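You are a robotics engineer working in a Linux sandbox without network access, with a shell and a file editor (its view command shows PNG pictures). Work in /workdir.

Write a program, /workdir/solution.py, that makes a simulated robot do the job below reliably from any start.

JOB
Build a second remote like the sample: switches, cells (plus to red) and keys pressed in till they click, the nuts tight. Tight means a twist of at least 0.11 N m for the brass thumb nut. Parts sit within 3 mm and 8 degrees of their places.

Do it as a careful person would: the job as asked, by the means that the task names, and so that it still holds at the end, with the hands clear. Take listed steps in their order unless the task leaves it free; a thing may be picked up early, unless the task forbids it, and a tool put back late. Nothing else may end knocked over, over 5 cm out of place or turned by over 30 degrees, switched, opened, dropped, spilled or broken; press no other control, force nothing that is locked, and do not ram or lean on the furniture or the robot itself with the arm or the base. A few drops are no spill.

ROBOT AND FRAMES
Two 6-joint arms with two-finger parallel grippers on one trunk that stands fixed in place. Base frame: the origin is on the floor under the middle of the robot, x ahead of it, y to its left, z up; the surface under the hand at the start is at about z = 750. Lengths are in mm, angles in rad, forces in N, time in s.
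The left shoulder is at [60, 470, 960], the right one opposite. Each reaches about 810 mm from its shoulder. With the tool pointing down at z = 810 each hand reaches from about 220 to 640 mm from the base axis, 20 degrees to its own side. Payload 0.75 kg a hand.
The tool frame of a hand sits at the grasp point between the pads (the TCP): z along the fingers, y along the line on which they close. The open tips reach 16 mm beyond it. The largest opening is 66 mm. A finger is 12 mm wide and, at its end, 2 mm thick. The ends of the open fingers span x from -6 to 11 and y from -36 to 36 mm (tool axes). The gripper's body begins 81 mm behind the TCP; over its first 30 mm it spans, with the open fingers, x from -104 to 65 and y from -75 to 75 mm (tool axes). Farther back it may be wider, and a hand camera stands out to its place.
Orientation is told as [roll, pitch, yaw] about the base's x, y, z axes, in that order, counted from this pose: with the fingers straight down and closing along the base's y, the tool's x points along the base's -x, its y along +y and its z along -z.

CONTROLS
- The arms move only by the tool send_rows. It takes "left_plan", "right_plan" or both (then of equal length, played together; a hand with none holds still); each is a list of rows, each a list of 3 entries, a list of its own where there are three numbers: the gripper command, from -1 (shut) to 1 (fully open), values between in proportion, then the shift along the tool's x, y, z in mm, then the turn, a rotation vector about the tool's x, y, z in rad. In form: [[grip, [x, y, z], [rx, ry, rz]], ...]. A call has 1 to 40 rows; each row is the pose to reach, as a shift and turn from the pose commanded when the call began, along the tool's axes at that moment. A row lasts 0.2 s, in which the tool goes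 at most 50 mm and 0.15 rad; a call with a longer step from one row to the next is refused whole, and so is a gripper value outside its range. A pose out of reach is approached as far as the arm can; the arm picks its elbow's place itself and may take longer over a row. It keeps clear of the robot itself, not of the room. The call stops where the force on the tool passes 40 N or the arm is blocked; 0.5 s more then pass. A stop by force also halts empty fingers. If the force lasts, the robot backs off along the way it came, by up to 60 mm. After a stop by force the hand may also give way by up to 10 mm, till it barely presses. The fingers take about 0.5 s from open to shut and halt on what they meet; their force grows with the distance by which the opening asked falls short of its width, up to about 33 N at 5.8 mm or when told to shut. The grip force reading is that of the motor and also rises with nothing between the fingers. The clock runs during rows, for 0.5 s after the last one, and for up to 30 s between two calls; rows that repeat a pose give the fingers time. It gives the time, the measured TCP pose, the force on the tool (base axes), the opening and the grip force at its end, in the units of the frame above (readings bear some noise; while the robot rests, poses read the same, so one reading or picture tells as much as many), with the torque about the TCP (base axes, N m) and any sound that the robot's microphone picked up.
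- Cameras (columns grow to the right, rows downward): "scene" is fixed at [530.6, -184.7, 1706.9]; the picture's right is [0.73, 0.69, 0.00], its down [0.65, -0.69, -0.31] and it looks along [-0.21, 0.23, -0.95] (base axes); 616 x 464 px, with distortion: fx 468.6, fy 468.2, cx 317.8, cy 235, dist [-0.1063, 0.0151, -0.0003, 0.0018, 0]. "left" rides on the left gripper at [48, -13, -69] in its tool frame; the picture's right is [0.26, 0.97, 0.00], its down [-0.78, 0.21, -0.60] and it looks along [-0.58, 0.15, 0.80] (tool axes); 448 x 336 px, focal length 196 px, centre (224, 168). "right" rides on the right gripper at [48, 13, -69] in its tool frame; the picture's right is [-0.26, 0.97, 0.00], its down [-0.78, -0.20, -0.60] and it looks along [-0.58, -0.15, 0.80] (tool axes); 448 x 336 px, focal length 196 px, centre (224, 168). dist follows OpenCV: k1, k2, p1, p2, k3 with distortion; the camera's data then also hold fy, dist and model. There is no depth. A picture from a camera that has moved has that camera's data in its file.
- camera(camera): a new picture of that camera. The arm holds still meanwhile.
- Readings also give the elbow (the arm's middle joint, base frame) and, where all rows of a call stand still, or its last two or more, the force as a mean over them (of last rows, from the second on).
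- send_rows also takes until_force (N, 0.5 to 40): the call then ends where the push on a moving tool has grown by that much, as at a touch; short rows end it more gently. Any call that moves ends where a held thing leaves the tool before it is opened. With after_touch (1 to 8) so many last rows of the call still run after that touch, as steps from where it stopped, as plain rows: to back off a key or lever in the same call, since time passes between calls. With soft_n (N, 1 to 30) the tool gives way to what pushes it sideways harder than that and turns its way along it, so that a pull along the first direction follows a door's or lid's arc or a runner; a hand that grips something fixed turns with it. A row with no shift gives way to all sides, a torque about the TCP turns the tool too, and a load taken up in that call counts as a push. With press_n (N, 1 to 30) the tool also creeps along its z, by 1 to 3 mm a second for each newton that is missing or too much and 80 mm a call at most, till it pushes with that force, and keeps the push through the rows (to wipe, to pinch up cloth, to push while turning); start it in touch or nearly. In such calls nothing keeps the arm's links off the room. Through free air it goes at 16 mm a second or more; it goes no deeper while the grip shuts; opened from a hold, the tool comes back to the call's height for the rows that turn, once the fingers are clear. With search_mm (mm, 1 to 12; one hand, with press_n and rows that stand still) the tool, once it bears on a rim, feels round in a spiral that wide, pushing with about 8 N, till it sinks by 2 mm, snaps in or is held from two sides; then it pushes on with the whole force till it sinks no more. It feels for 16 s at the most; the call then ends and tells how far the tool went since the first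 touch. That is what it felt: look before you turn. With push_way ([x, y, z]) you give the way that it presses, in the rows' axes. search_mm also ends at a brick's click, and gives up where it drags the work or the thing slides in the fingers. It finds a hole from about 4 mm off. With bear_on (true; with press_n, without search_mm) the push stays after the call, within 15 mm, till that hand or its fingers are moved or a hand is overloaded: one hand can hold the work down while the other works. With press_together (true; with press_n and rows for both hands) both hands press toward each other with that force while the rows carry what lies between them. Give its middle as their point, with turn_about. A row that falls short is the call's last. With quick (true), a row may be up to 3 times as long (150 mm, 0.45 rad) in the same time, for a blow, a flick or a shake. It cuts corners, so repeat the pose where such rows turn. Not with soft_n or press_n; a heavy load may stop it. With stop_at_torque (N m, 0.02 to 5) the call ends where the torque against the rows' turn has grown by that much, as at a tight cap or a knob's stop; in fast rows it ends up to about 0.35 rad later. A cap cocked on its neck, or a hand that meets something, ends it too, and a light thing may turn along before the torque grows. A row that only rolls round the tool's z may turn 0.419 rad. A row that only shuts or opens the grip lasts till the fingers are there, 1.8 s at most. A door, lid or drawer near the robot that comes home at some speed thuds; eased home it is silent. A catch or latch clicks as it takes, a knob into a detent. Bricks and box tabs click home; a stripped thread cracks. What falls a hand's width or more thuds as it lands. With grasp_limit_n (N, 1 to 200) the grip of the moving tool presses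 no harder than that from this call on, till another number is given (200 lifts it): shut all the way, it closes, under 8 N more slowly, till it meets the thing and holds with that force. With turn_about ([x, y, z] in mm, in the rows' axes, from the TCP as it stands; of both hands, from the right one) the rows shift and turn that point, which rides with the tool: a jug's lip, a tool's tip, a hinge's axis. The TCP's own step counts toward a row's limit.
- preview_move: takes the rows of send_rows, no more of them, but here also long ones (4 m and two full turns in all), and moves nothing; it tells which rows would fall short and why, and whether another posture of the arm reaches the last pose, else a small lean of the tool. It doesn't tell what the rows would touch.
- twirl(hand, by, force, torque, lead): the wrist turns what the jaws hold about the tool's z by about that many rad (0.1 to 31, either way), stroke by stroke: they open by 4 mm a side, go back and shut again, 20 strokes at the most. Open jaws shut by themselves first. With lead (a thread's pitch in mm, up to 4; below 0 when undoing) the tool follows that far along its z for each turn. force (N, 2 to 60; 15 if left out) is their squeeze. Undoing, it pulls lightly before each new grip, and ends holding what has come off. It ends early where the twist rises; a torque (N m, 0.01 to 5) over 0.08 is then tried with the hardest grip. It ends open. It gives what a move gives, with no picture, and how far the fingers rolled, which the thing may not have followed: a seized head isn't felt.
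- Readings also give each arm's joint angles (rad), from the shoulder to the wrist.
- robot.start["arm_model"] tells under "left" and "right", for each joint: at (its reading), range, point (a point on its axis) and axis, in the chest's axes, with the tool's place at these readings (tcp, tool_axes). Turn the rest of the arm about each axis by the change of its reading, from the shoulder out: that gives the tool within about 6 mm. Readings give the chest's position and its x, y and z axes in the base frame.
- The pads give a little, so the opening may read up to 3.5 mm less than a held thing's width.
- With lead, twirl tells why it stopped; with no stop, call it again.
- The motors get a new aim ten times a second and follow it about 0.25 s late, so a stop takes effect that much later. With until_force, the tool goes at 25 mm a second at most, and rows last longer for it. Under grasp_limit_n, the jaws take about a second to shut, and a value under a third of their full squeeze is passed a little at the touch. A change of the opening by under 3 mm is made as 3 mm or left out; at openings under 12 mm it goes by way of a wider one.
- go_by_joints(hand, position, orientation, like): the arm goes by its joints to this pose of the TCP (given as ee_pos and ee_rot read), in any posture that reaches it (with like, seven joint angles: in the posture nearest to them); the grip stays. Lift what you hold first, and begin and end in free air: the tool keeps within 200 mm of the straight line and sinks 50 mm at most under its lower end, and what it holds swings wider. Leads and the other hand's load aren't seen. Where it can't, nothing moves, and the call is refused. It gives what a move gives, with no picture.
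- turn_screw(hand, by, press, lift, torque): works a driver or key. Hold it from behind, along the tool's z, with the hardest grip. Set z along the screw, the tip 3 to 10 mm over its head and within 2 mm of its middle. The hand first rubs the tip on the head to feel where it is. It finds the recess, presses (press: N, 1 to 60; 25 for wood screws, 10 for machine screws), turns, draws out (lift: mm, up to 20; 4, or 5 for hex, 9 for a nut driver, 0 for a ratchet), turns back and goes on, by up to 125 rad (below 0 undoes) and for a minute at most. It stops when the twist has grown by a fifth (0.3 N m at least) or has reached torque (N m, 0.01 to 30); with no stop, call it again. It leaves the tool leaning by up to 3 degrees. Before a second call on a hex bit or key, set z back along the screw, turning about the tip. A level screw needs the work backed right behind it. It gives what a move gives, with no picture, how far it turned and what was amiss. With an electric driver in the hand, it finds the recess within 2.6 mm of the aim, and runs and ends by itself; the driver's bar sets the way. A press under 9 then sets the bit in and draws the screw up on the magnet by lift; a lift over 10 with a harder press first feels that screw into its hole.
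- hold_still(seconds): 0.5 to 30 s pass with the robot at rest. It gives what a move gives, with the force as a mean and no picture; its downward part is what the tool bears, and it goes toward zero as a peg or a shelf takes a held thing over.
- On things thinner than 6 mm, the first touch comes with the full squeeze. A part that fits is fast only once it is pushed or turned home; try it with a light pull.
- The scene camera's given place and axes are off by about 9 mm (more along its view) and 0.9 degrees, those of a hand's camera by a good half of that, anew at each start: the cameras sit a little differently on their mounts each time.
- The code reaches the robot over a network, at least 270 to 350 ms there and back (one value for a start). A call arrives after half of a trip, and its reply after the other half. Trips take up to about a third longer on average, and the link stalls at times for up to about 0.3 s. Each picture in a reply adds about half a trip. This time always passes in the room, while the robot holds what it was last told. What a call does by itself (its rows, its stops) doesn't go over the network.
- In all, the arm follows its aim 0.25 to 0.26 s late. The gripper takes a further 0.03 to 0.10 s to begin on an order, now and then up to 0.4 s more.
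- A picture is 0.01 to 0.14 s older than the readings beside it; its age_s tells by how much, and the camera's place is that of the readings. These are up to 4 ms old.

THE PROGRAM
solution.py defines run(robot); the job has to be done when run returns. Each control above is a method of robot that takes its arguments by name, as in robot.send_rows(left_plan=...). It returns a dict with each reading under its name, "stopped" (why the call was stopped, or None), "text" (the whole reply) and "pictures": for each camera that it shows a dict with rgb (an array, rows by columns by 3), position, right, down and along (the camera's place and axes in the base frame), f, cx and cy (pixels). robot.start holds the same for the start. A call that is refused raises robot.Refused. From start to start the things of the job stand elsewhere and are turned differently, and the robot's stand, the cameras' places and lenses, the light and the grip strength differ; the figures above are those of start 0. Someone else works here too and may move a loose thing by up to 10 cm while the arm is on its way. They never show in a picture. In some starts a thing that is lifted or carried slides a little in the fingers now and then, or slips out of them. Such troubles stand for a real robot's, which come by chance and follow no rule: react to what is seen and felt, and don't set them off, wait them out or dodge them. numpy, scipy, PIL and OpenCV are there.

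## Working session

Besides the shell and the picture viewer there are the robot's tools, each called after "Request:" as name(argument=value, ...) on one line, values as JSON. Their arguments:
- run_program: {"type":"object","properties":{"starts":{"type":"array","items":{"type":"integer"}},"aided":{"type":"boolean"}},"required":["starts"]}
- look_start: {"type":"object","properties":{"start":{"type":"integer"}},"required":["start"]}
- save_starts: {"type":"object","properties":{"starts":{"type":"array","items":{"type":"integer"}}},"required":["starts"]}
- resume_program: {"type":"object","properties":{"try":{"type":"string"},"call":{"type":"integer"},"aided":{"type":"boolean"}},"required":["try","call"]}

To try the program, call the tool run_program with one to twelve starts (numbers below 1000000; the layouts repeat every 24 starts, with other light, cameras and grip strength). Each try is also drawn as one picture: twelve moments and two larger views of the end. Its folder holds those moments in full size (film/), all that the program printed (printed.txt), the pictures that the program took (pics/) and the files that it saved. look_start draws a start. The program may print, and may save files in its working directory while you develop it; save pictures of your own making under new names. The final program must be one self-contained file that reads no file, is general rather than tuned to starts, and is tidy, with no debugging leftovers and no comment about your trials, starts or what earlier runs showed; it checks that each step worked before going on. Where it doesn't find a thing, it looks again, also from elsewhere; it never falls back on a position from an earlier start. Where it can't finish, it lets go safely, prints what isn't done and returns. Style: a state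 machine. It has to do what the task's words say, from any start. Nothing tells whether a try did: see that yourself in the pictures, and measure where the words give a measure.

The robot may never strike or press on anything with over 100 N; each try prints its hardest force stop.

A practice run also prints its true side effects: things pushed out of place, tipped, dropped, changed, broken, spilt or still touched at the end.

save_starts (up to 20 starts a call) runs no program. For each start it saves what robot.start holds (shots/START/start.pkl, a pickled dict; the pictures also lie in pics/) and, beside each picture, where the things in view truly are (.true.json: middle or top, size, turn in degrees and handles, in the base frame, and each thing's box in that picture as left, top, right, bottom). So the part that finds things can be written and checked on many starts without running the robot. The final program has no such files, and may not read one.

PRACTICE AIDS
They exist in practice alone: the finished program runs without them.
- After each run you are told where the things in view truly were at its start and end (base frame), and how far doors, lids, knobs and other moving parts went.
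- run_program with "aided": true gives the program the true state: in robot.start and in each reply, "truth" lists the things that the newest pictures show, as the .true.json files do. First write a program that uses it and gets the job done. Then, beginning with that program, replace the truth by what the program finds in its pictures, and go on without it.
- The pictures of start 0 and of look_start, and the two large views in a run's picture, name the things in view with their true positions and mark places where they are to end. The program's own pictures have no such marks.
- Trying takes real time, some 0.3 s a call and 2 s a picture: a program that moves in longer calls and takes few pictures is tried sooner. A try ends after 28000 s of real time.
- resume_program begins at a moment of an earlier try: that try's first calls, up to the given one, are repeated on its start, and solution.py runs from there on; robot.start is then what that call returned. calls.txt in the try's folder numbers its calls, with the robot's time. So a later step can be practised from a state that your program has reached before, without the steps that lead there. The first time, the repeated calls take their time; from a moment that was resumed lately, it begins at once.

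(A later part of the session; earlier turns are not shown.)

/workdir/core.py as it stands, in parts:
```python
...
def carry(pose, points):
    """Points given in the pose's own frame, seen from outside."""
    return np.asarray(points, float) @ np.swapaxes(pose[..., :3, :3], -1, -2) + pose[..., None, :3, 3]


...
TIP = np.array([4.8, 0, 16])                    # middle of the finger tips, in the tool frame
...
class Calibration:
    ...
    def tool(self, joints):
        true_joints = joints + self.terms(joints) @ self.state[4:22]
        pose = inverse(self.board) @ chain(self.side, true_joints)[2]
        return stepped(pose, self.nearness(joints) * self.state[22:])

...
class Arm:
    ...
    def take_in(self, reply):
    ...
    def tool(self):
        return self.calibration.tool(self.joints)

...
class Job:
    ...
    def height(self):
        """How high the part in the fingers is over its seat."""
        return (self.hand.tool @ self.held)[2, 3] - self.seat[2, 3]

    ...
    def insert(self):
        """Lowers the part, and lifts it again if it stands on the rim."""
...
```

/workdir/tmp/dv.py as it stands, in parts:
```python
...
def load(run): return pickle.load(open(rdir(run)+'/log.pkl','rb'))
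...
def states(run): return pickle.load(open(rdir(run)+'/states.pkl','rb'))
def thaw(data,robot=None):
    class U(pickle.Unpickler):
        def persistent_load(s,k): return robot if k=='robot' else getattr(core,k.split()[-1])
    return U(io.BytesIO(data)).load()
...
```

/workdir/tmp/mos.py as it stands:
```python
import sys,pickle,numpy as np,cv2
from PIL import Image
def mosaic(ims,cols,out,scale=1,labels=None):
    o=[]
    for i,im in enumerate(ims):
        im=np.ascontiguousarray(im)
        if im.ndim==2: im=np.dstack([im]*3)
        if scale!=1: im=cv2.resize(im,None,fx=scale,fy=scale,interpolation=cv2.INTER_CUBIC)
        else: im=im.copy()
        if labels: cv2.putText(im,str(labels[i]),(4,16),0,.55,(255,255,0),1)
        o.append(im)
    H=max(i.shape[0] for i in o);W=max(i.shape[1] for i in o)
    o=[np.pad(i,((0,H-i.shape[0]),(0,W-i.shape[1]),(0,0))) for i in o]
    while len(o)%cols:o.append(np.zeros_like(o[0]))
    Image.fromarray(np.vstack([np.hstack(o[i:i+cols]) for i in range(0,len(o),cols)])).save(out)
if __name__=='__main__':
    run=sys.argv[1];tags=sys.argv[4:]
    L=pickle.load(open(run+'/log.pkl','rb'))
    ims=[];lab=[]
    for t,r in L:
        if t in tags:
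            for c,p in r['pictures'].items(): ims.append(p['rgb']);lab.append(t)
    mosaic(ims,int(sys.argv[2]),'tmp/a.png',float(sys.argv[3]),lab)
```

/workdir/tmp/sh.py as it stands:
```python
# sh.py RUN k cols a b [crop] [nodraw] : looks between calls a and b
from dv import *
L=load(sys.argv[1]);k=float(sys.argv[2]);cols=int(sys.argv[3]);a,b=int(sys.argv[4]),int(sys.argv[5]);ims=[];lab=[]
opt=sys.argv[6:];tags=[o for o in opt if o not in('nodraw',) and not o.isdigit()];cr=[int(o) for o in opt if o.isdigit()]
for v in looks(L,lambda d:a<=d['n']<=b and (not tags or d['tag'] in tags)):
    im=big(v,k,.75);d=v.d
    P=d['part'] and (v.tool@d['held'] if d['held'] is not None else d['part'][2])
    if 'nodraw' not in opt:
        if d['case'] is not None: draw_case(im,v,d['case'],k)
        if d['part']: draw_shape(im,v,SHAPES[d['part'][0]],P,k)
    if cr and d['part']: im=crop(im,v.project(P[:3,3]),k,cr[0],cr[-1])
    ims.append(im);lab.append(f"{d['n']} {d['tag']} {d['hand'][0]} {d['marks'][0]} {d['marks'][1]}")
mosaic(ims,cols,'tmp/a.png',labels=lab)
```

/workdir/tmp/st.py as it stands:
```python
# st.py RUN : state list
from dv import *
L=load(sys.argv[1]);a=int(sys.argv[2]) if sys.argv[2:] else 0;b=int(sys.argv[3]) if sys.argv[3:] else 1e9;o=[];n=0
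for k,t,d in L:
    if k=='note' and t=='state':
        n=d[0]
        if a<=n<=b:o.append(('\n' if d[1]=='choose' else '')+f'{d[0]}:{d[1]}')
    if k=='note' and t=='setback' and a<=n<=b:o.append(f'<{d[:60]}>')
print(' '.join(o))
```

View /workdir/runs/023_start106/film.png

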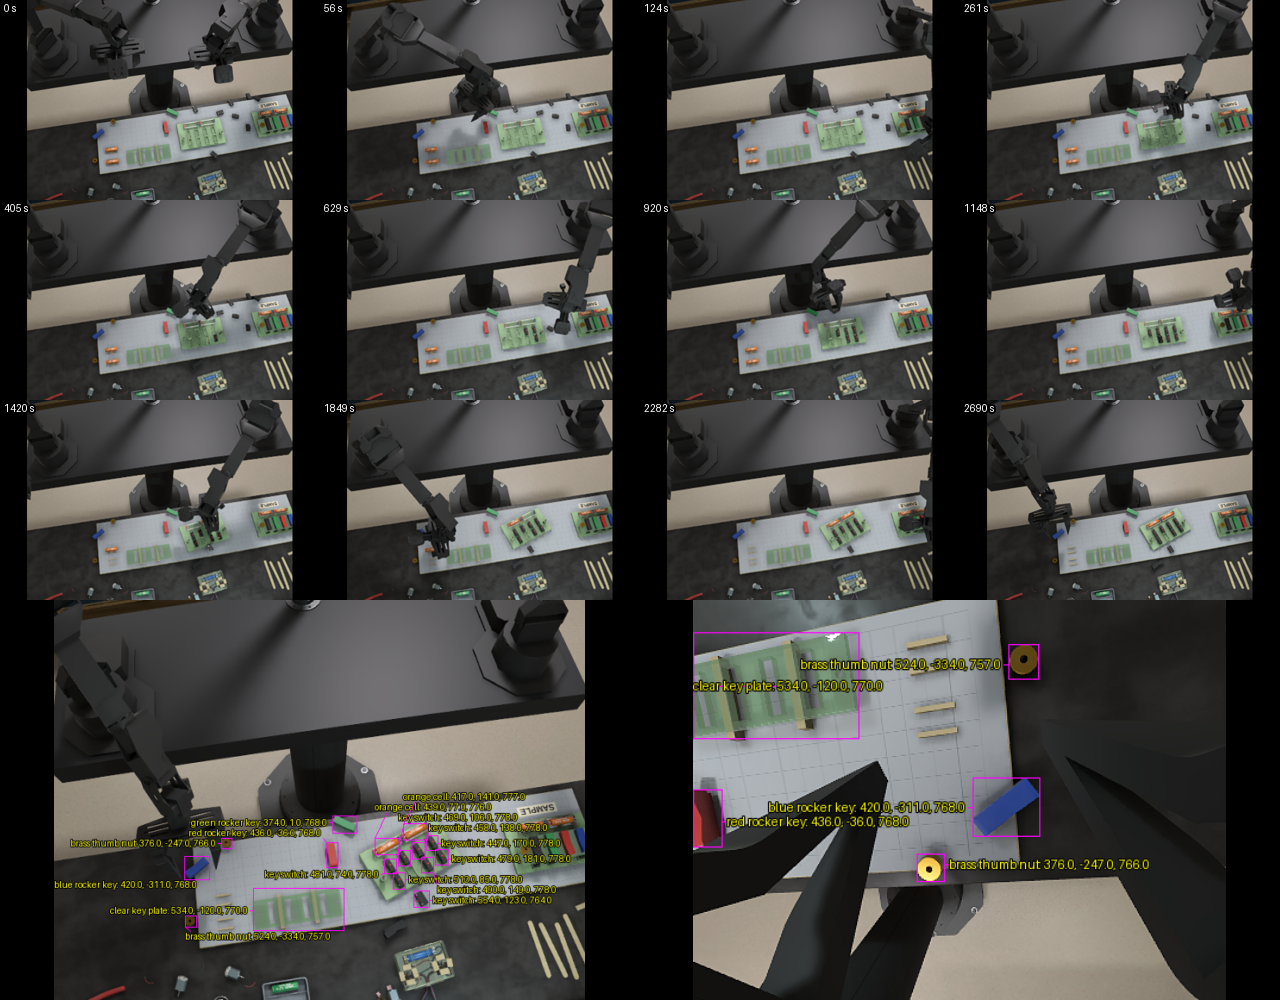

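```bash
cd /workdir; cat > tmp/calls.py <<'EOF'
from dv import *
# calls.py RUN a b : replies of calls a..b
L=load(sys.argv[1]);n=0;a,b=int(sys.argv[2]),int(sys.argv[3]);S=states(sys.argv[1])
j=thaw([s for s in S if s[0]<=a][-1][2]);h=j.hand;k=h.name
for e in L[1:]:
    if e[0]=='note':
        if a<=n<=b and e[1] in('state','setback'): print('   ',e[2])
        continue
    n+=1
    if a<=n<=b and e[0]!='camera':
        r=e[2];h.take_in(r);rows=e[1].get(k+'_plan',[])
        print(n,len(rows),'tip',carry(h.tool,[TIP])[0],'open %.1f grip %.0f'%(h.opening,r[k+'_grasp_force']),'asked',rows and round((rows[-1][0]+1)*33,1),'F',h.force,'tw %.2f'%h.twist,r.get('heard',''),r['stopped'] or '')
EOF
python3 tmp/calls.py 023_start106 537 551; python3 tmp/sh.py 023_start106 2 3 535 556
```

```text
    (537, 'aim')
538 9 tip [ 37.41 -45.31  28.86] open 9.0 grip 32 asked 0.0 F [ 4.5 -4.7  0.2] tw -0.03  
540 4 tip [ 35.62 -46.41  29.07] open 9.0 grip 32 asked 0.0 F [-4.   3.2 -1.3] tw -0.00  
541 4 tip [ 37.06 -46.43  28.78] open 9.0 grip 32 asked 0.0 F [ 1.  -2.5  0.2] tw -0.01  
542 4 tip [ 35.84 -45.41  24.  ] open 9.0 grip 32 asked 0.0 F [ 5.5 -6.   2.2] tw 0.01  
543 4 tip [ 37.18 -46.48  31.65] open 9.0 grip 32 asked 0.0 F [-3.9  4.4 -0.3] tw 0.03  
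544 4 tip [ 36.   -45.59  26.58] open 9.0 grip 32 asked 0.0 F [ 4.  -3.8  0.7] tw 0.03  
    (544, 'insert')
545 6 tip [ 36.86 -45.31  19.82] open 9.0 grip 32 asked 0.0 F [-3.78  4.42  0.93] tw 0.01  
546 3 tip [ 36.91 -45.62  17.92] open 9.0 grip 32 asked 0.0 F [-0.01 -0.16  3.54] tw 0.00 snap 
    (546, 'press')
    (546, 'release')
547 1 tip [ 36.68 -45.39  18.03] open 9.0 grip 32 asked 0.0 F [-2.4  2.1 -1.2] tw 0.03  
548 2 tip [ 36.79 -45.33  16.31] open 15.6 grip 9 asked 14.5 F [ 3.12 -3.44  1.69] tw 0.00  
549 8 tip [ 36.5  -45.08  36.2 ] open 15.6 grip 9 asked 14.5 F [ 4.  -4.  -2.1] tw -0.03  
    (549, 'record')
    (549, 'choose')
550 40 tip [53.4  -2.21 76.16] open 14.6 grip 0 asked 14.5 F [ 0.7 -0.1  0.4] tw 0.02  stopped in row 7 (left hand): the held thing left the tool; the commanded pose is now the measured one
    choose: the left arm was stopped in row 7 (left hand): the held thing left the tool; the commanded pose is now the measured one
    (550, 'recover')
    (550, 'survey')
551 30 tip [-97.55 369.2  333.07] open 14.6 grip 0 asked 14.5 F [-0.3 -0.5 -0.4] tw -0.00  
```

View /workdir/tmp/a.png

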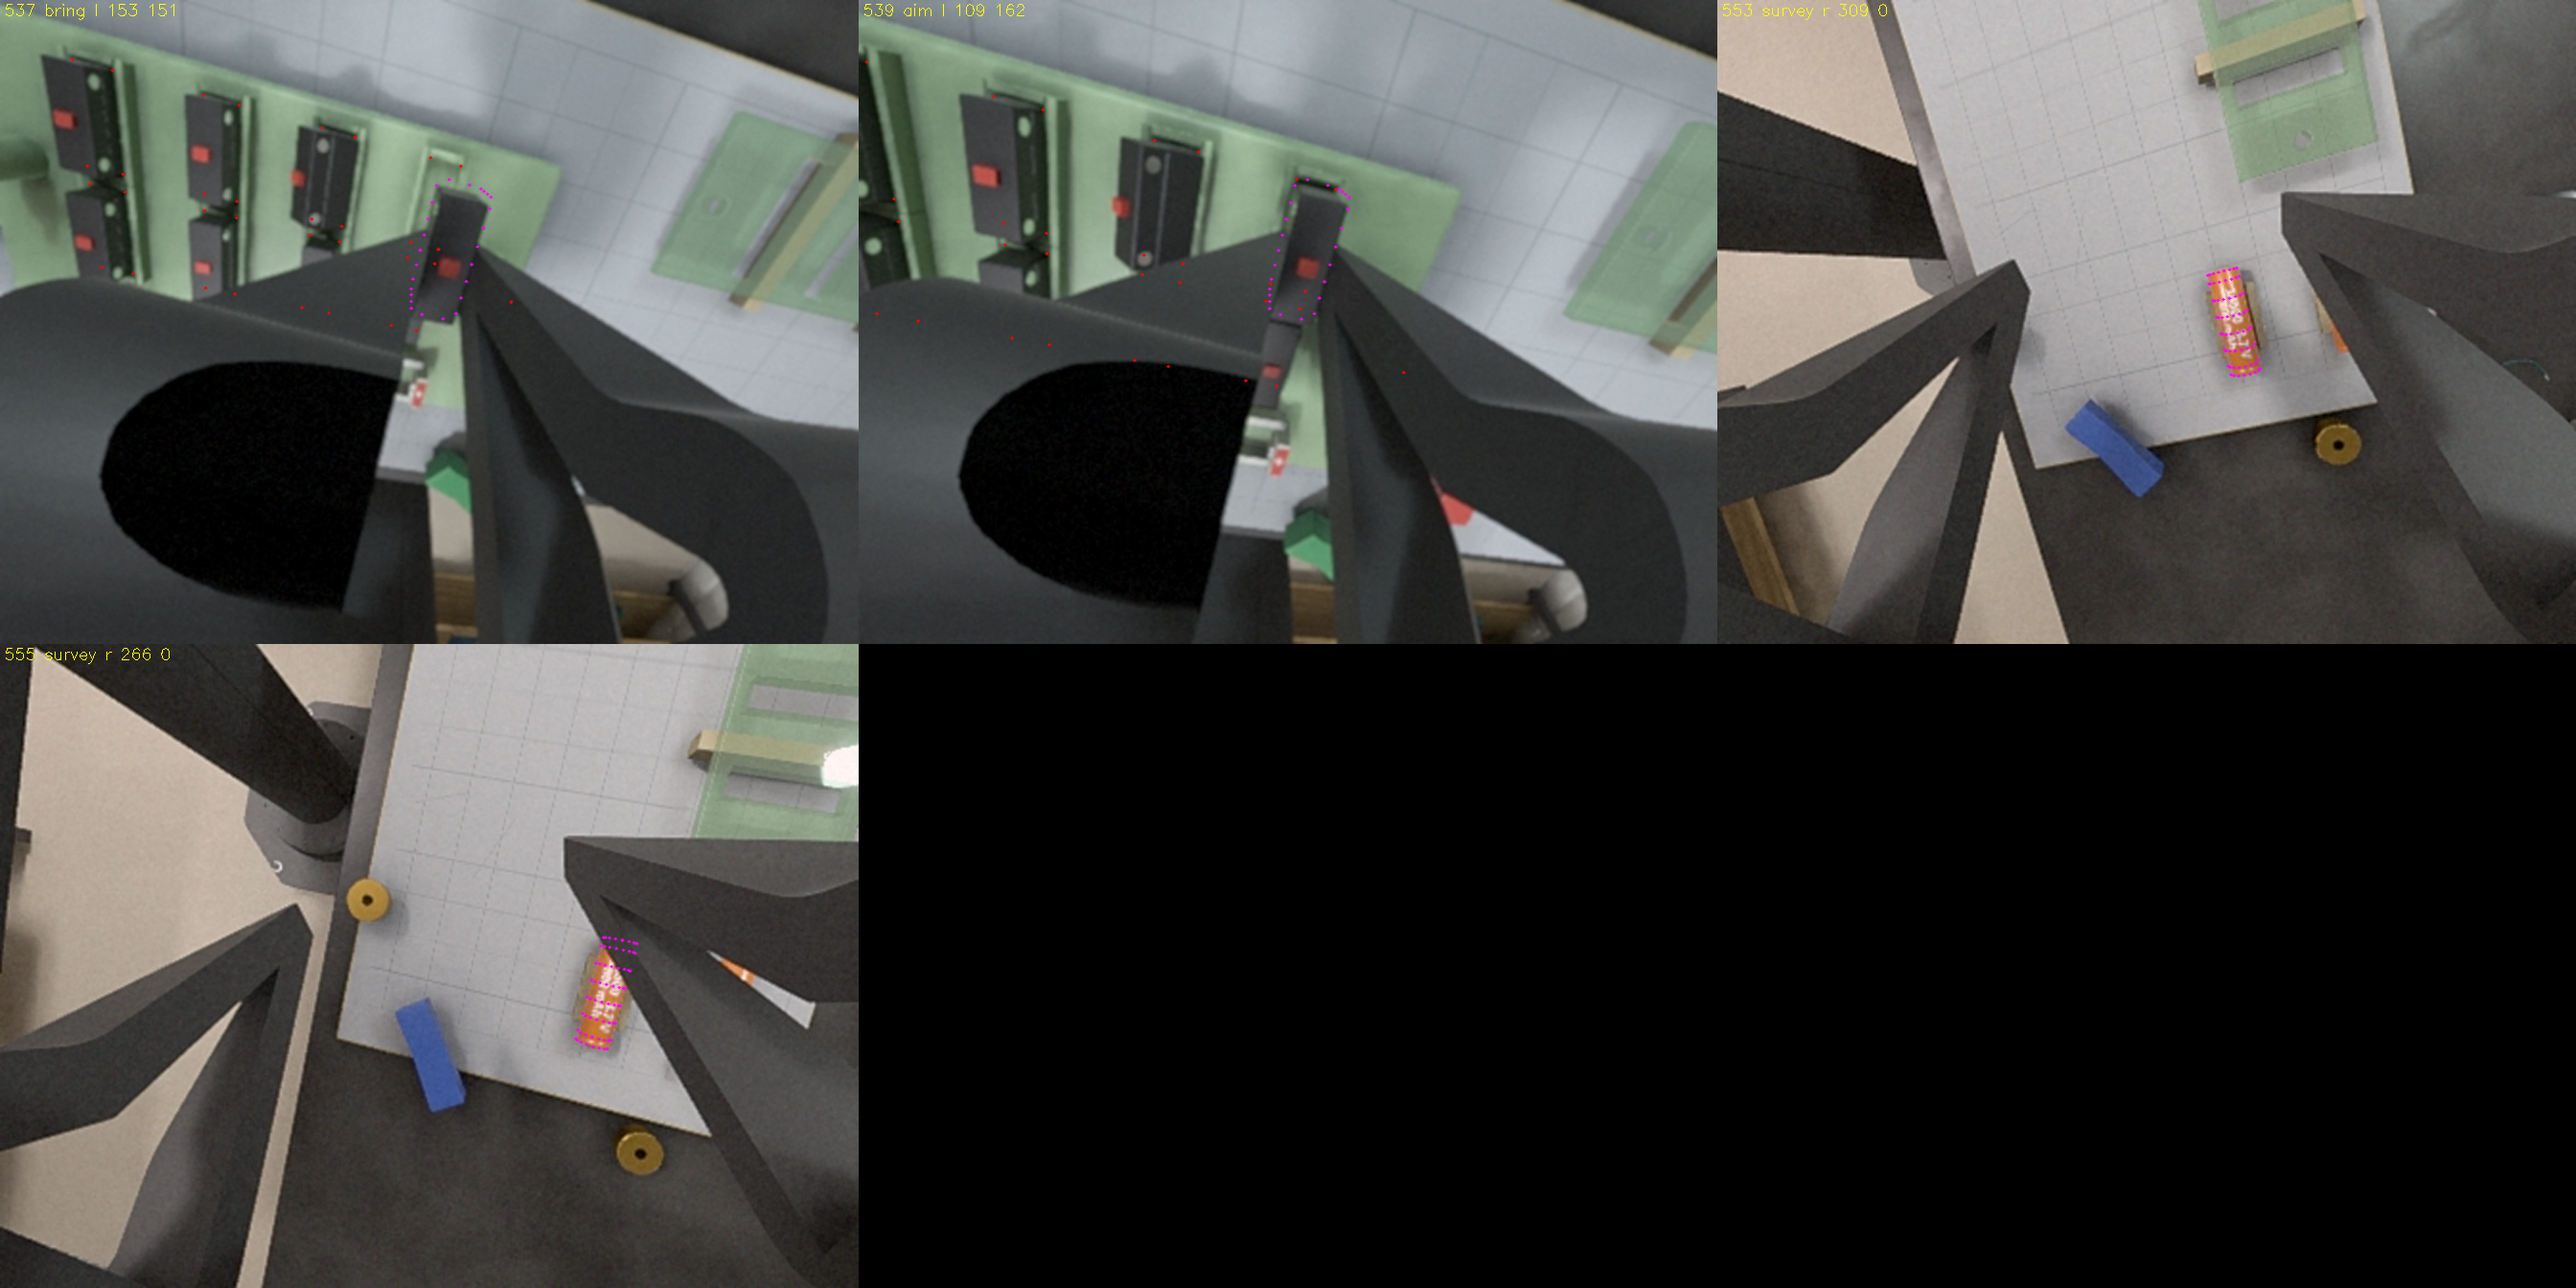

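```bash
cd /workdir; python3 tmp/st.py 023_start106 0 500 | grep -n "record" | cut -c1-260; python3 - <<'EOF'
import sys;sys.path.insert(0,'tmp')
from dv import *
S=states('023_start106')
for n,st,d in S:
    if st=='record':
        j=thaw(d);print(n,j.part.shape.name,j.seat[:3,3])
EOF
python3 tmp/calls.py 023_start106 492 505
```

```text
2:87:choose 87:inspect 91:take 100:put_down 107:inspect 111:take 117:put_down 124:inspect 128:take 134:bring 136:aim 140:insert 142:press 143:release 146:record 
3:146:choose 146:inspect 150:take 157:put_down 164:inspect 168:take 175:bring 177:aim 180:insert 182:press 183:release 186:record 
4:186:choose 186:inspect 190:take 197:put_down 204:inspect 208:take 215:put_down 222:inspect 226:take 233:bring 235:aim 240:insert 243:aim 246:insert 248:press 252:release 255:poke 263:record 
6:285:choose 285:inspect 289:take 296:put_down 303:inspect 307:take 314:bring 316:aim 322:insert 324:press 325:release 328:record 
7:328:choose 328:inspect 332:take 339:put_down 346:inspect 350:take 356:bring 358:aim 364:insert 366:press 367:release 370:record 
8:370:choose 370:inspect 374:take 380:put_down 387:inspect 391:take 397:put_down 404:inspect 408:take 416:bring 418:aim 425:insert 427:press 431:release 434:poke 446:record 
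146 switch [32.75 51.   17.5 ]
186 switch [-0.75 51.   17.5 ]
263 switch [-0.75 17.   17.5 ]
328 switch [ -0.75 -17.    17.5 ]
370 switch [32.75 17.   17.5 ]
446 switch [ 32.75 -17.    17.5 ]
504 switch [ -0.75 -51.    17.5 ]
549 switch [ 32.75 -51.    17.5 ]
805 cell [-39.  -33.1  17.1]
873 cell [-39.   34.9  17.1]
492 7 tip [-65.89 133.52  31.71] open 9.0 grip 32 asked 0.0 F [ 3.1 -2.1  1.2] tw 0.01  
    (492, 'bring')
493 25 tip [  4.17 -45.94  60.87] open 9.0 grip 32 asked 0.0 F [ 4.8 -4.7  0.1] tw -0.02  
    (494, 'aim')
495 9 tip [  5.01 -46.92  30.77] open 9.0 grip 31 asked 0.0 F [-1.   1.1 -0.1] tw -0.01  
497 4 tip [  3.66 -45.4   27.7 ] open 9.0 grip 32 asked 0.0 F [-0.8  0.9 -0.4] tw -0.02  
498 4 tip [  4.63 -45.68  28.91] open 9.0 grip 32 asked 0.0 F [-3.4  4.1 -1.3] tw 0.03  
    (498, 'insert')
499 6 tip [  4.38 -45.49  19.93] open 9.0 grip 32 asked 0.0 F [ 1.42 -1.48  2.93] tw -0.05  
500 3 tip [  4.43 -45.51  19.81] open 9.0 grip 32 asked 0.0 F [-2.32  2.57  4.81] tw 0.00  
    (500, 'press')
501 2 tip [  4.38 -45.58  18.8 ] open 9.0 grip 32 asked 0.0 F [ 6.5 -6.2 12.4] tw 0.01 snap 
    (501, 'release')
502 1 tip [  4.4  -45.67  19.  ] open 9.0 grip 32 asked 0.0 F [ 3.6 -2.8  3.8] tw -0.00  
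503 2 tip [  4.12 -46.13  19.09] open 14.0 grip 0 asked 14.5 F [ 1.43 -2.15  0.68] tw -0.02  
504 8 tip [  5.03 -47.11  45.63] open 14.0 grip 0 asked 14.5 F [-3.1  4.  -0.8] tw 0.03  
    (504, 'record')
    (504, 'choose')
    (504, 'inspect')
505 17 tip [-89.28 276.21  44.69] open 65.6 grip 0 asked 66.0 F [ 0.   0.1 -0.3] tw -0.01  
```

```bash
cd /workdir; python3 tmp/calls.py 023_start106 416 447; python3 tmp/sh.py 023_start106 3 3 414 450 600 600
```

```text
416 7 tip [-86.36  -5.17  30.19] open 9.0 grip 32 asked 0.0 F [ 2.6 -2.6 -1. ] tw -0.00  
    (416, 'bring')
417 28 tip [ 40.9  -12.8   62.18] open 9.0 grip 32 asked 0.0 F [ 0.1 -0.1 -0.3] tw 0.02  
    (418, 'aim')
419 9 tip [ 40.81 -11.47  26.34] open 9.0 grip 32 asked 0.0 F [-1.2  1.  -0.2] tw -0.00  
421 5 tip [ 38.92 -12.74  25.1 ] open 9.0 grip 32 asked 0.0 F [ 5.1 -5.3  1. ] tw -0.02  
422 4 tip [ 39.75 -11.87  24.08] open 9.0 grip 32 asked 0.0 F [-2.5  2.1 -0.5] tw 0.02  
423 4 tip [ 40.77 -12.71  29.94] open 9.0 grip 32 asked 0.0 F [ 2.8 -3.1  0.1] tw 0.02  
424 4 tip [ 42.05 -14.3   35.57] open 9.0 grip 32 asked 0.0 F [-1.3  2.2 -0.7] tw 0.01  
425 4 tip [ 39.61 -12.11  25.6 ] open 9.0 grip 32 asked 0.0 F [-3.9  3.3 -0.1] tw 0.02  
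    (425, 'insert')
426 5 tip [ 40.3  -12.63  21.78] open 9.0 grip 32 asked 0.0 F [ 3.91 -2.44 13.12] tw -0.03  
427 4 tip [ 40.5  -12.75  21.78] open 9.0 grip 32 asked 0.0 F [ 4.04 -2.92 14.31] tw -0.02  
    (427, 'press')
428 2 tip [ 40.04 -12.39  21.71] open 9.0 grip 32 asked 0.0 F [-3.8  4.   9.2] tw 0.04  
429 2 tip [ 40.07 -12.29  21.59] open 9.0 grip 32 asked 0.0 F [ 9.8 -7.2 17.2] tw 0.01  
430 2 tip [ 39.57 -12.18  21.49] open 9.0 grip 32 asked 0.0 F [ 6.2 -5.1 20.6] tw 0.01  
431 2 tip [ 39.67 -11.63  20.19] open 9.0 grip 32 asked 0.0 F [ 11.  -10.1  23.1] tw 0.02  
    (431, 'release')
432 2 tip [ 42.1  -13.66  29.27] open 9.0 grip 32 asked 0.0 F [-6.6  5.5 -0.5] tw -0.02  
433 2 tip [ 42.39 -13.82  28.38] open 15.2 grip 0 asked 14.5 F [ 0.28 -0.49  0.8 ] tw -0.03  
434 8 tip [ 42.89 -14.49  54.77] open 15.0 grip 0 asked 14.5 F [ 1.7 -1.5  0. ] tw 0.02  
    (434, 'poke')
436 19 tip [ 38.99 -12.26  39.38] open 12.0 grip 0 asked 13.0 F [-4.   4.  -1.6] tw -0.02  
438 5 tip [ 39.12 -12.85  30.8 ] open 12.0 grip 0 asked 13.0 F [-4.3  3.5  0. ] tw 0.00  
439 5 tip [ 39.75 -14.63  27.03] open 12.0 grip 0 asked 13.0 F [ 3.34 -4.18  9.81] tw 0.03  
440 2 tip [ 39.76 -14.63  26.83] open 12.0 grip 0 asked 13.0 F [ 2.9 -1.5 12.4] tw 0.03  
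441 2 tip [ 39.76 -14.59  26.62] open 12.0 grip 1 asked 13.0 F [ 7.8 -6.6 18.6] tw 0.02  
442 2 tip [ 39.61 -14.42  26.49] open 12.0 grip 0 asked 13.0 F [10.2 -9.3 23.4] tw -0.06  
443 2 tip [ 39.34 -14.16  26.37] open 12.0 grip 0 asked 13.0 F [ 8.1 -6.6 26.2] tw -0.05  
444 2 tip [ 38.65 -13.98  26.07] open 12.0 grip 0 asked 13.0 F [ 9.2 -7.4 30.1] tw -0.07  
445 2 tip [ 37.95 -13.87  27.46] open 12.0 grip 0 asked 13.0 F [-4.   3.3  0.8] tw 0.02  
446 8 tip [ 38.32 -14.43  52.28] open 12.0 grip 0 asked 13.0 F [ 0.1 -1.9 -1.6] tw -0.01  
    (446, 'record')
    (446, 'choose')
    (446, 'inspect')
447 22 tip [-108.9   244.11   35.67] open 66.0 grip 0 asked 66.0 F [-1.9  0.3 -0.4] tw -0.01  
```

View /workdir/tmp/a.png

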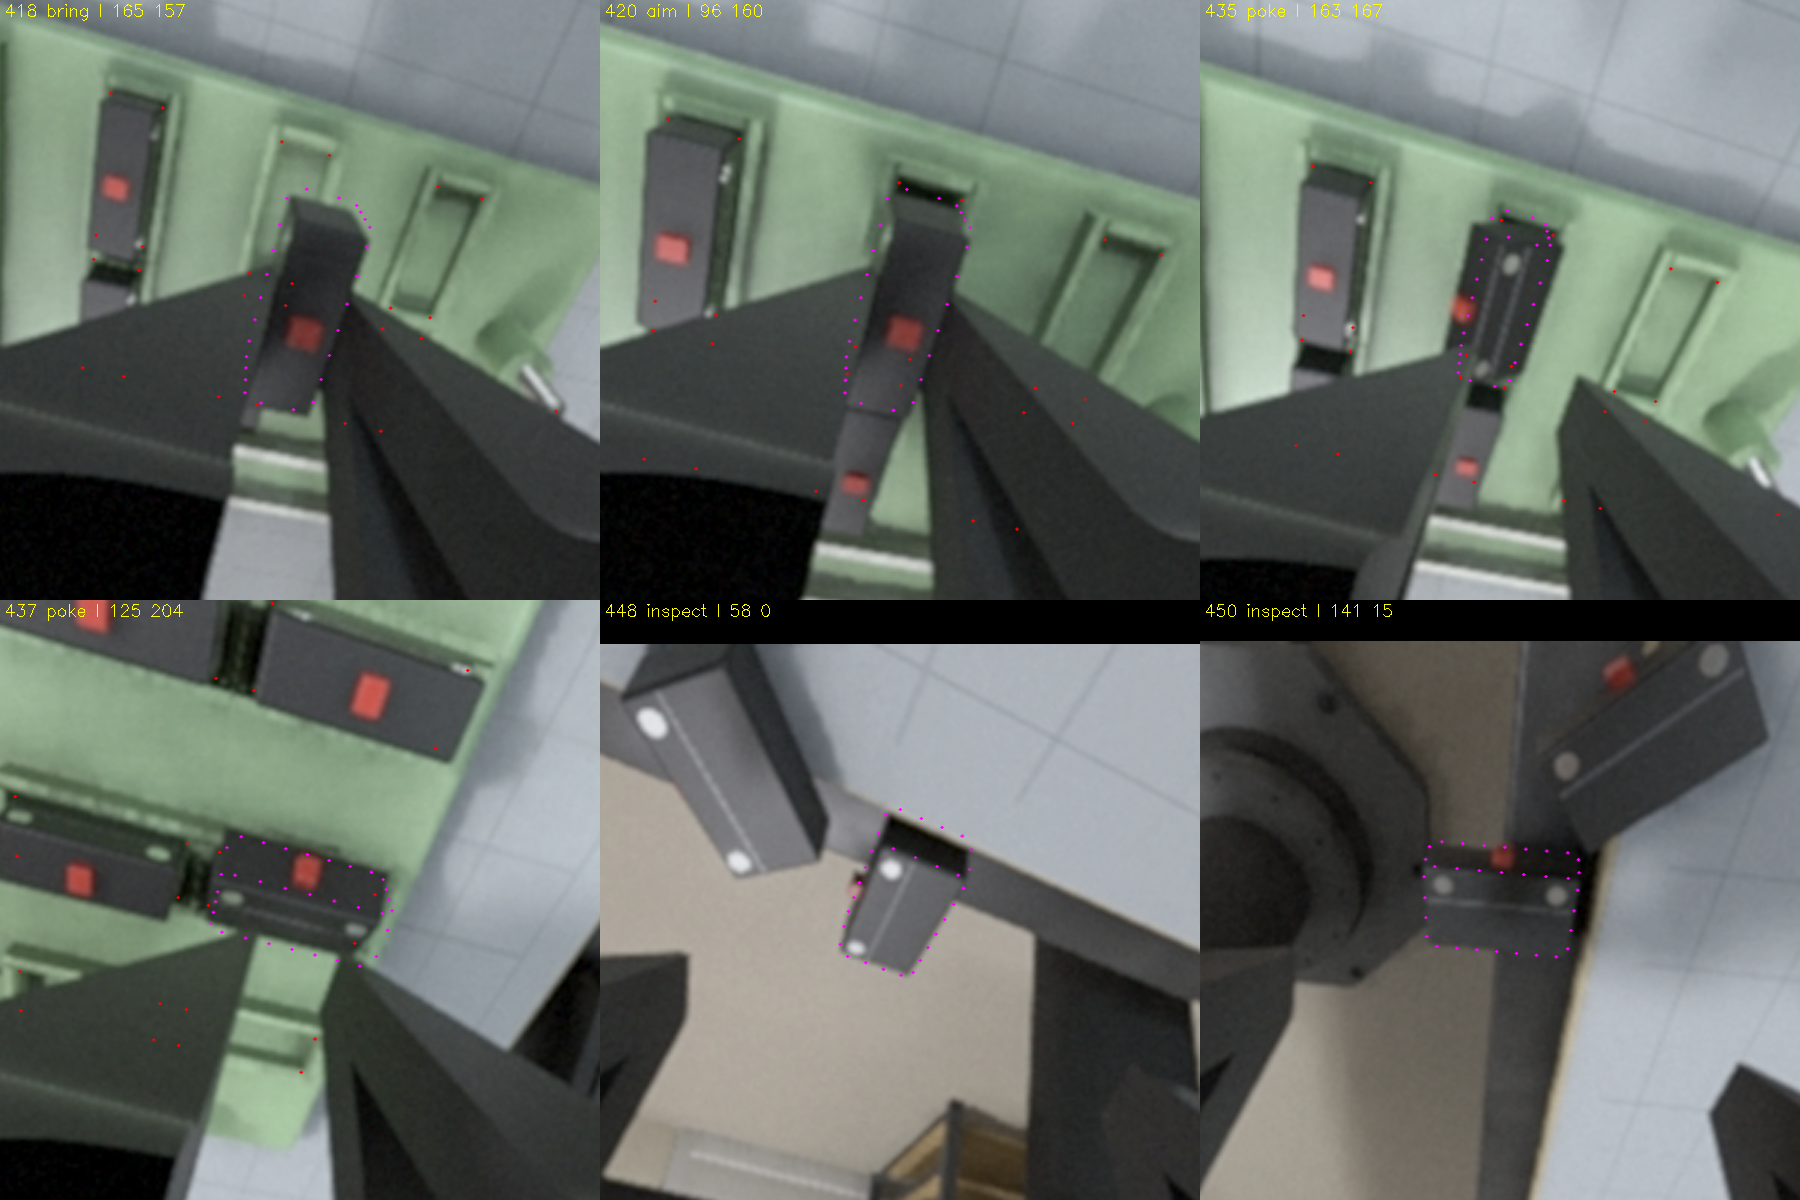

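```bash
cd /workdir; cat > tmp/h30.py <<'EOF'
from dv import *
# heights through insert/press/release/poke
want=sys.argv[2]
for run in sorted(glob.glob(f'/workdir/runs/{sys.argv[1]}*')):
    run=run.split('/')[-1];L=load(run);S=states(run);C=[e for e in L if e[0]!='note']
    for i,(n,st,d) in enumerate(S[:-4]):
        if st in('press',) or st=='tilt_in':
            j=thaw(d)
            if j.part.shape.name!=want: continue
            h=j.hand;k=h.name;o=[]
            if st=='press': 
                if 'snap' in h.heard: o.append('snap in insert')
                o.append('h %.1f F%.0f |'%(j.height(),h.force[2]))
            end=next(m for m in range(i+1,len(S)) if S[m][1] in('record','recover','aim'))
            snapped='snap' in h.heard and st=='press'
            for m in range(i,end):
                if S[m][1]=='poke': o.append('POKE')
                if S[m][1]=='release': o.append('rel')
                for c in range(S[m][0]+1,S[m+1][0]+1):
                    if C[c][0]=='camera':continue
                    r=C[c][2];h.take_in(r);sn='snap' in str(r.get('heard',''));snapped|=sn
                    if S[m][1]=='poke':
                        if h.force[2]>6 or sn:o.append('%.1f/%.0f'%(carry(h.tool,[TIP])[0,2],h.force[2])+'*'*sn)
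                    elif c<S[m][0]+3 or S[m][1]!='release': o.append('%.1f/%.0f'%(j.height(),h.force[2])+'*'*sn)
            pk=any(S[m][1]=='poke' for m in range(i,end))
            if pk or len(sys.argv)>3: print(run[9:],n,k[0],'lean %.2f w%d'%(np.arccos(-thaw(d).hand.tool[2,2]),j.plan.width),' '.join(o),'->',S[end][1],'' if snapped else 'NOSNAP')
EOF
python3 tmp/h30.py 023 switch; python3 tmp/h30.py 022 switch;  python3 tmp/h30.py 023 key all
```

```text
106 248 l lean 0.20 w10 h 2.4 F8 | 2.1/12 2.0/16 1.6/20 0.8/22 rel 1.2/2 1.5/-0 POKE 26.5/7* -> record 
106 427 l lean 0.07 w10 h 3.1 F14 | 3.1/9 2.9/17 2.8/21 1.5/23 rel 10.6/-0 9.7/1 POKE 26.9/10 26.7/12 26.5/19 26.4/23 26.3/26 26.0/30 -> record NOSNAP
112 509 l lean 0.19 w10 h 0.8 F6 | 0.4/14 0.3/13 -0.4/17 -0.5/24 rel 0.7/-0 1.4/-0 POKE 30.6/9 26.0/16* -> record 
0 550 l lean 0.17 w10 h 0.7 F5 | -0.8/10 -0.9/16 -1.4/16 -2.2/21 rel -1.9/1 -1.7/0 POKE 25.9/6* -> record 
102 694 l lean 0.00 w16 h -0.2 F6 | -1.3/15* rel -1.0/3 -1.0/0 -> record 
102 719 l lean 0.16 w50 h 0.0 F1 | -0.4/7 -1.7/11* rel -1.2/-0 -0.8/-0 -> record 
102 783 l lean 0.02 w16 h 0.4 F4 | -0.6/10* rel -0.1/-2 0.0/-0 -> record 
102 811 r lean 0.09 w16 snap in insert h -0.2 F6 | rel 0.7/-2 0.8/0 -> record 
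105 697 l lean 0.26 w16 h 0.7 F3 | 0.4/7 -0.8/16* rel -0.4/0 -0.3/-0 -> record 
105 718 l lean 0.00 w16 h 0.4 F5 | 0.1/7 -0.6/13* rel -0.3/-1 -0.4/-1 -> record 
105 741 r lean 0.18 w50 snap in insert h 0.5 F9 | rel 1.8/-1 2.4/-1 -> record 
105 834 r lean 0.01 w50 h -1.7 F1 | -2.8/12 -2.8/16 -5.4/20* rel -5.4/5 -5.5/0 -> record 
108 636 l lean 0.00 w16 h 1.3 F4 | 0.2/8 -0.6/13* rel 0.1/-2 0.9/-0 -> record 
108 690 l lean 0.08 w16 h 0.1 F3 | -0.3/9 -1.2/14* rel 2.2/0 3.0/0 -> record 
108 746 l lean 0.10 w16 h 1.1 F6 | 0.3/11* rel 1.2/-0 0.7/-0 -> record 
108 782 r lean 0.35 w50 snap in insert h -0.2 F6 | rel -0.0/-0 0.1/-0 -> record 
112 693 l lean 0.00 w16 h 0.8 F7 | -0.0/5* rel -0.1/2 -0.1/-0 -> record 
112 796 l lean 0.01 w16 h 1.9 F11 | 1.6/17 1.6/17 1.4/24 1.3/28 rel 1.8/6 1.9/1 POKE 49.2/14 49.1/17 49.1/20 48.9/25 48.7/32 49.4/8 -> recover NOSNAP
112 842 l lean 0.00 w16 h 2.0 F7 | 1.5/13 1.3/14 1.1/18 0.8/23 rel 1.7/3 1.9/-0 POKE 49.3/9 49.2/15 49.1/17 49.0/23 48.9/28 48.8/32 -> recover NOSNAP
112 972 l lean 0.00 w16 h -0.1 F5 | -1.2/12* rel -1.0/3 -1.5/0 -> record 
112 1019 l lean 0.02 w16 h 0.3 F4 | -0.0/7 -1.1/18* rel -0.8/1 -0.7/-0 -> record 
112 1043 l lean 0.01 w16 h 0.1 F5 | -0.9/13* rel -0.7/2 -0.6/-0 -> record 
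113 843 r lean 0.09 w16 snap in insert h 0.1 F9 | rel 0.1/2 -0.3/1 -> record 
113 890 r lean 0.36 w50 snap in insert h 4.0 F10 | rel 5.9/-0 6.2/0 -> record 
113 916 r lean 0.09 w16 h 1.1 F7 | 0.1/13* rel 0.2/2 0.3/-1 -> record 
113 1002 l lean 0.00 w16 h 0.4 F6 | -0.5/11* rel -0.5/2 -0.3/-1 -> record 
99 635 l lean 0.00 w16 h 1.0 F8 | 0.0/13* rel -0.1/2 0.1/-1 -> record 
99 670 l lean 0.00 w16 h 1.3 F13 | 1.4/16 1.5/17 1.5/22 1.5/26 rel 1.4/3 0.1/-1 POKE 46.9/14 46.9/15 47.1/19 47.1/24 47.1/28 47.0/36 -> recover NOSNAP
99 714 l lean 0.01 w16 h 0.5 F9 | 0.5/13 0.6/16 0.4/19 0.4/25 rel 0.8/-0 1.4/-0 POKE 47.2/10 47.3/10 47.2/16 47.2/21 47.3/26 47.2/30 -> recover NOSNAP
99 756 l lean 0.01 w16 h 0.3 F5 | -0.5/9 -0.5/16 -0.6/22 -0.6/26 rel -0.9/4 -0.7/-0 POKE 47.5/9 47.4/11 47.4/18 47.5/22 47.1/28 47.0/34 -> recover NOSNAP
99 796 l lean 0.01 w16 h 0.5 F4 | -0.5/8 -0.6/17 -0.6/21 -0.6/25 rel -0.7/1 -0.5/-0 POKE 47.3/13 47.3/12 47.3/16 47.4/21 47.0/26 46.9/31 -> recover NOSNAP
99 835 l lean 0.02 w16 h -0.6 F-2 | -1.4/9 -1.4/15 -1.5/23 -1.5/26 rel -1.6/4 -1.4/-0 POKE 47.0/16 47.1/15 47.1/17 47.1/22 47.1/28 47.0/34 -> recover NOSNAP
99 975 l lean 0.01 w16 h 1.8 F7 | 0.5/8 -0.3/12* rel -0.5/1 -1.1/-1 -> record 
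99 1001 l lean 0.00 w16 h 0.3 F4 | 0.2/6 -1.1/12* rel -1.3/4 -0.8/-0 -> record 
99 1047 l lean 0.00 w16 h 0.7 F3 | 0.4/7 -0.7/14* rel -0.8/1 -0.4/0 -> record 
```

```bash
cd /workdir; python3 tmp/st.py 023_start99 590 1050; python3 tmp/st.py 023_start112 660 1000; python3 tmp/sh.py 023_start99 2.5 4 660 720 500 500
```

```text
598:bring 600:aim 603:insert 605:release 608:check_plate 612:record 
612:choose 612:inspect 621:take 629:bring 631:aim 633:insert 635:press 636:release 639:record 
639:choose 639:inspect 643:take 651:bring 653:aim 659:insert 662:aim 668:insert 670:press 674:release 677:poke <poke: the key does not click in> 693:recover 693:inspect 697:take 707:bring 709:aim 712:insert 714:press 718:release 721:poke <poke: the key does not click in> 736:recover 736:inspect 740:take 747:bring 749:aim 754:insert 756:press 760:release 763:poke <poke: the key does not click in> 775:recover 775:inspect 779:take 788:bring 790:aim 794:insert 796:press 800:release 803:poke <poke: the key does not click in> 815:recover 815:inspect 819:take 826:bring 828:aim 833:insert 835:press 839:release 842:poke <poke: the key does not click in> 854:recover 854:inspect 858:take 866:bring 868:aim 876:insert 879:aim 887:insert 890:aim 898:insert 901:aim 909:insert 912:aim 920:insert 923:aim 931:insert <insert: the key does not go in> 934:recover 936:set_aside 936:put_down 943:inspect 947:take 958:bring 960:aim 964:insert 967:aim 973:insert 975:press 977:release 980:record 
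980:choose 980:inspect 984:take 993:bring 995:aim 999:insert 1001:press 1003:release 1006:record 
1006:choose 1007:inspect 1011:take 1020:put_down 1027:inspect 1031:take 1041:bring 1043:aim 1045:insert 1047:press 1049:release
661:insert 663:release 666:check_plate 670:record 
670:choose 670:inspect 676:take 683:bring 685:aim 691:insert 693:press 694:release 697:record 
697:choose 697:inspect 701:take 710:bring 712:aim 720:insert 723:aim 728:insert 731:aim 733:insert 736:aim 741:insert 744:aim 747:insert 750:aim 757:insert 760:aim 763:insert <insert: the key does not go in> 766:recover 768:set_aside 768:put_down 775:inspect 779:take 786:bring 788:aim 794:insert 796:press 800:release 803:poke <poke: the key does not click in> 815:recover 815:inspect 819:take 825:bring 827:aim 831:insert 834:aim 840:insert 842:press 846:release 849:poke <poke: the key does not click in> 861:recover 861:inspect <inspect: the case is not where it was> 863:recover 863:survey 
923:choose 923:inspect 931:take 938:put_down 945:inspect 953:take 962:bring 964:aim 970:insert 972:press 973:release 976:record 
976:choose 977:inspect 982:take 989:put_down 996:inspect 1000:take
```

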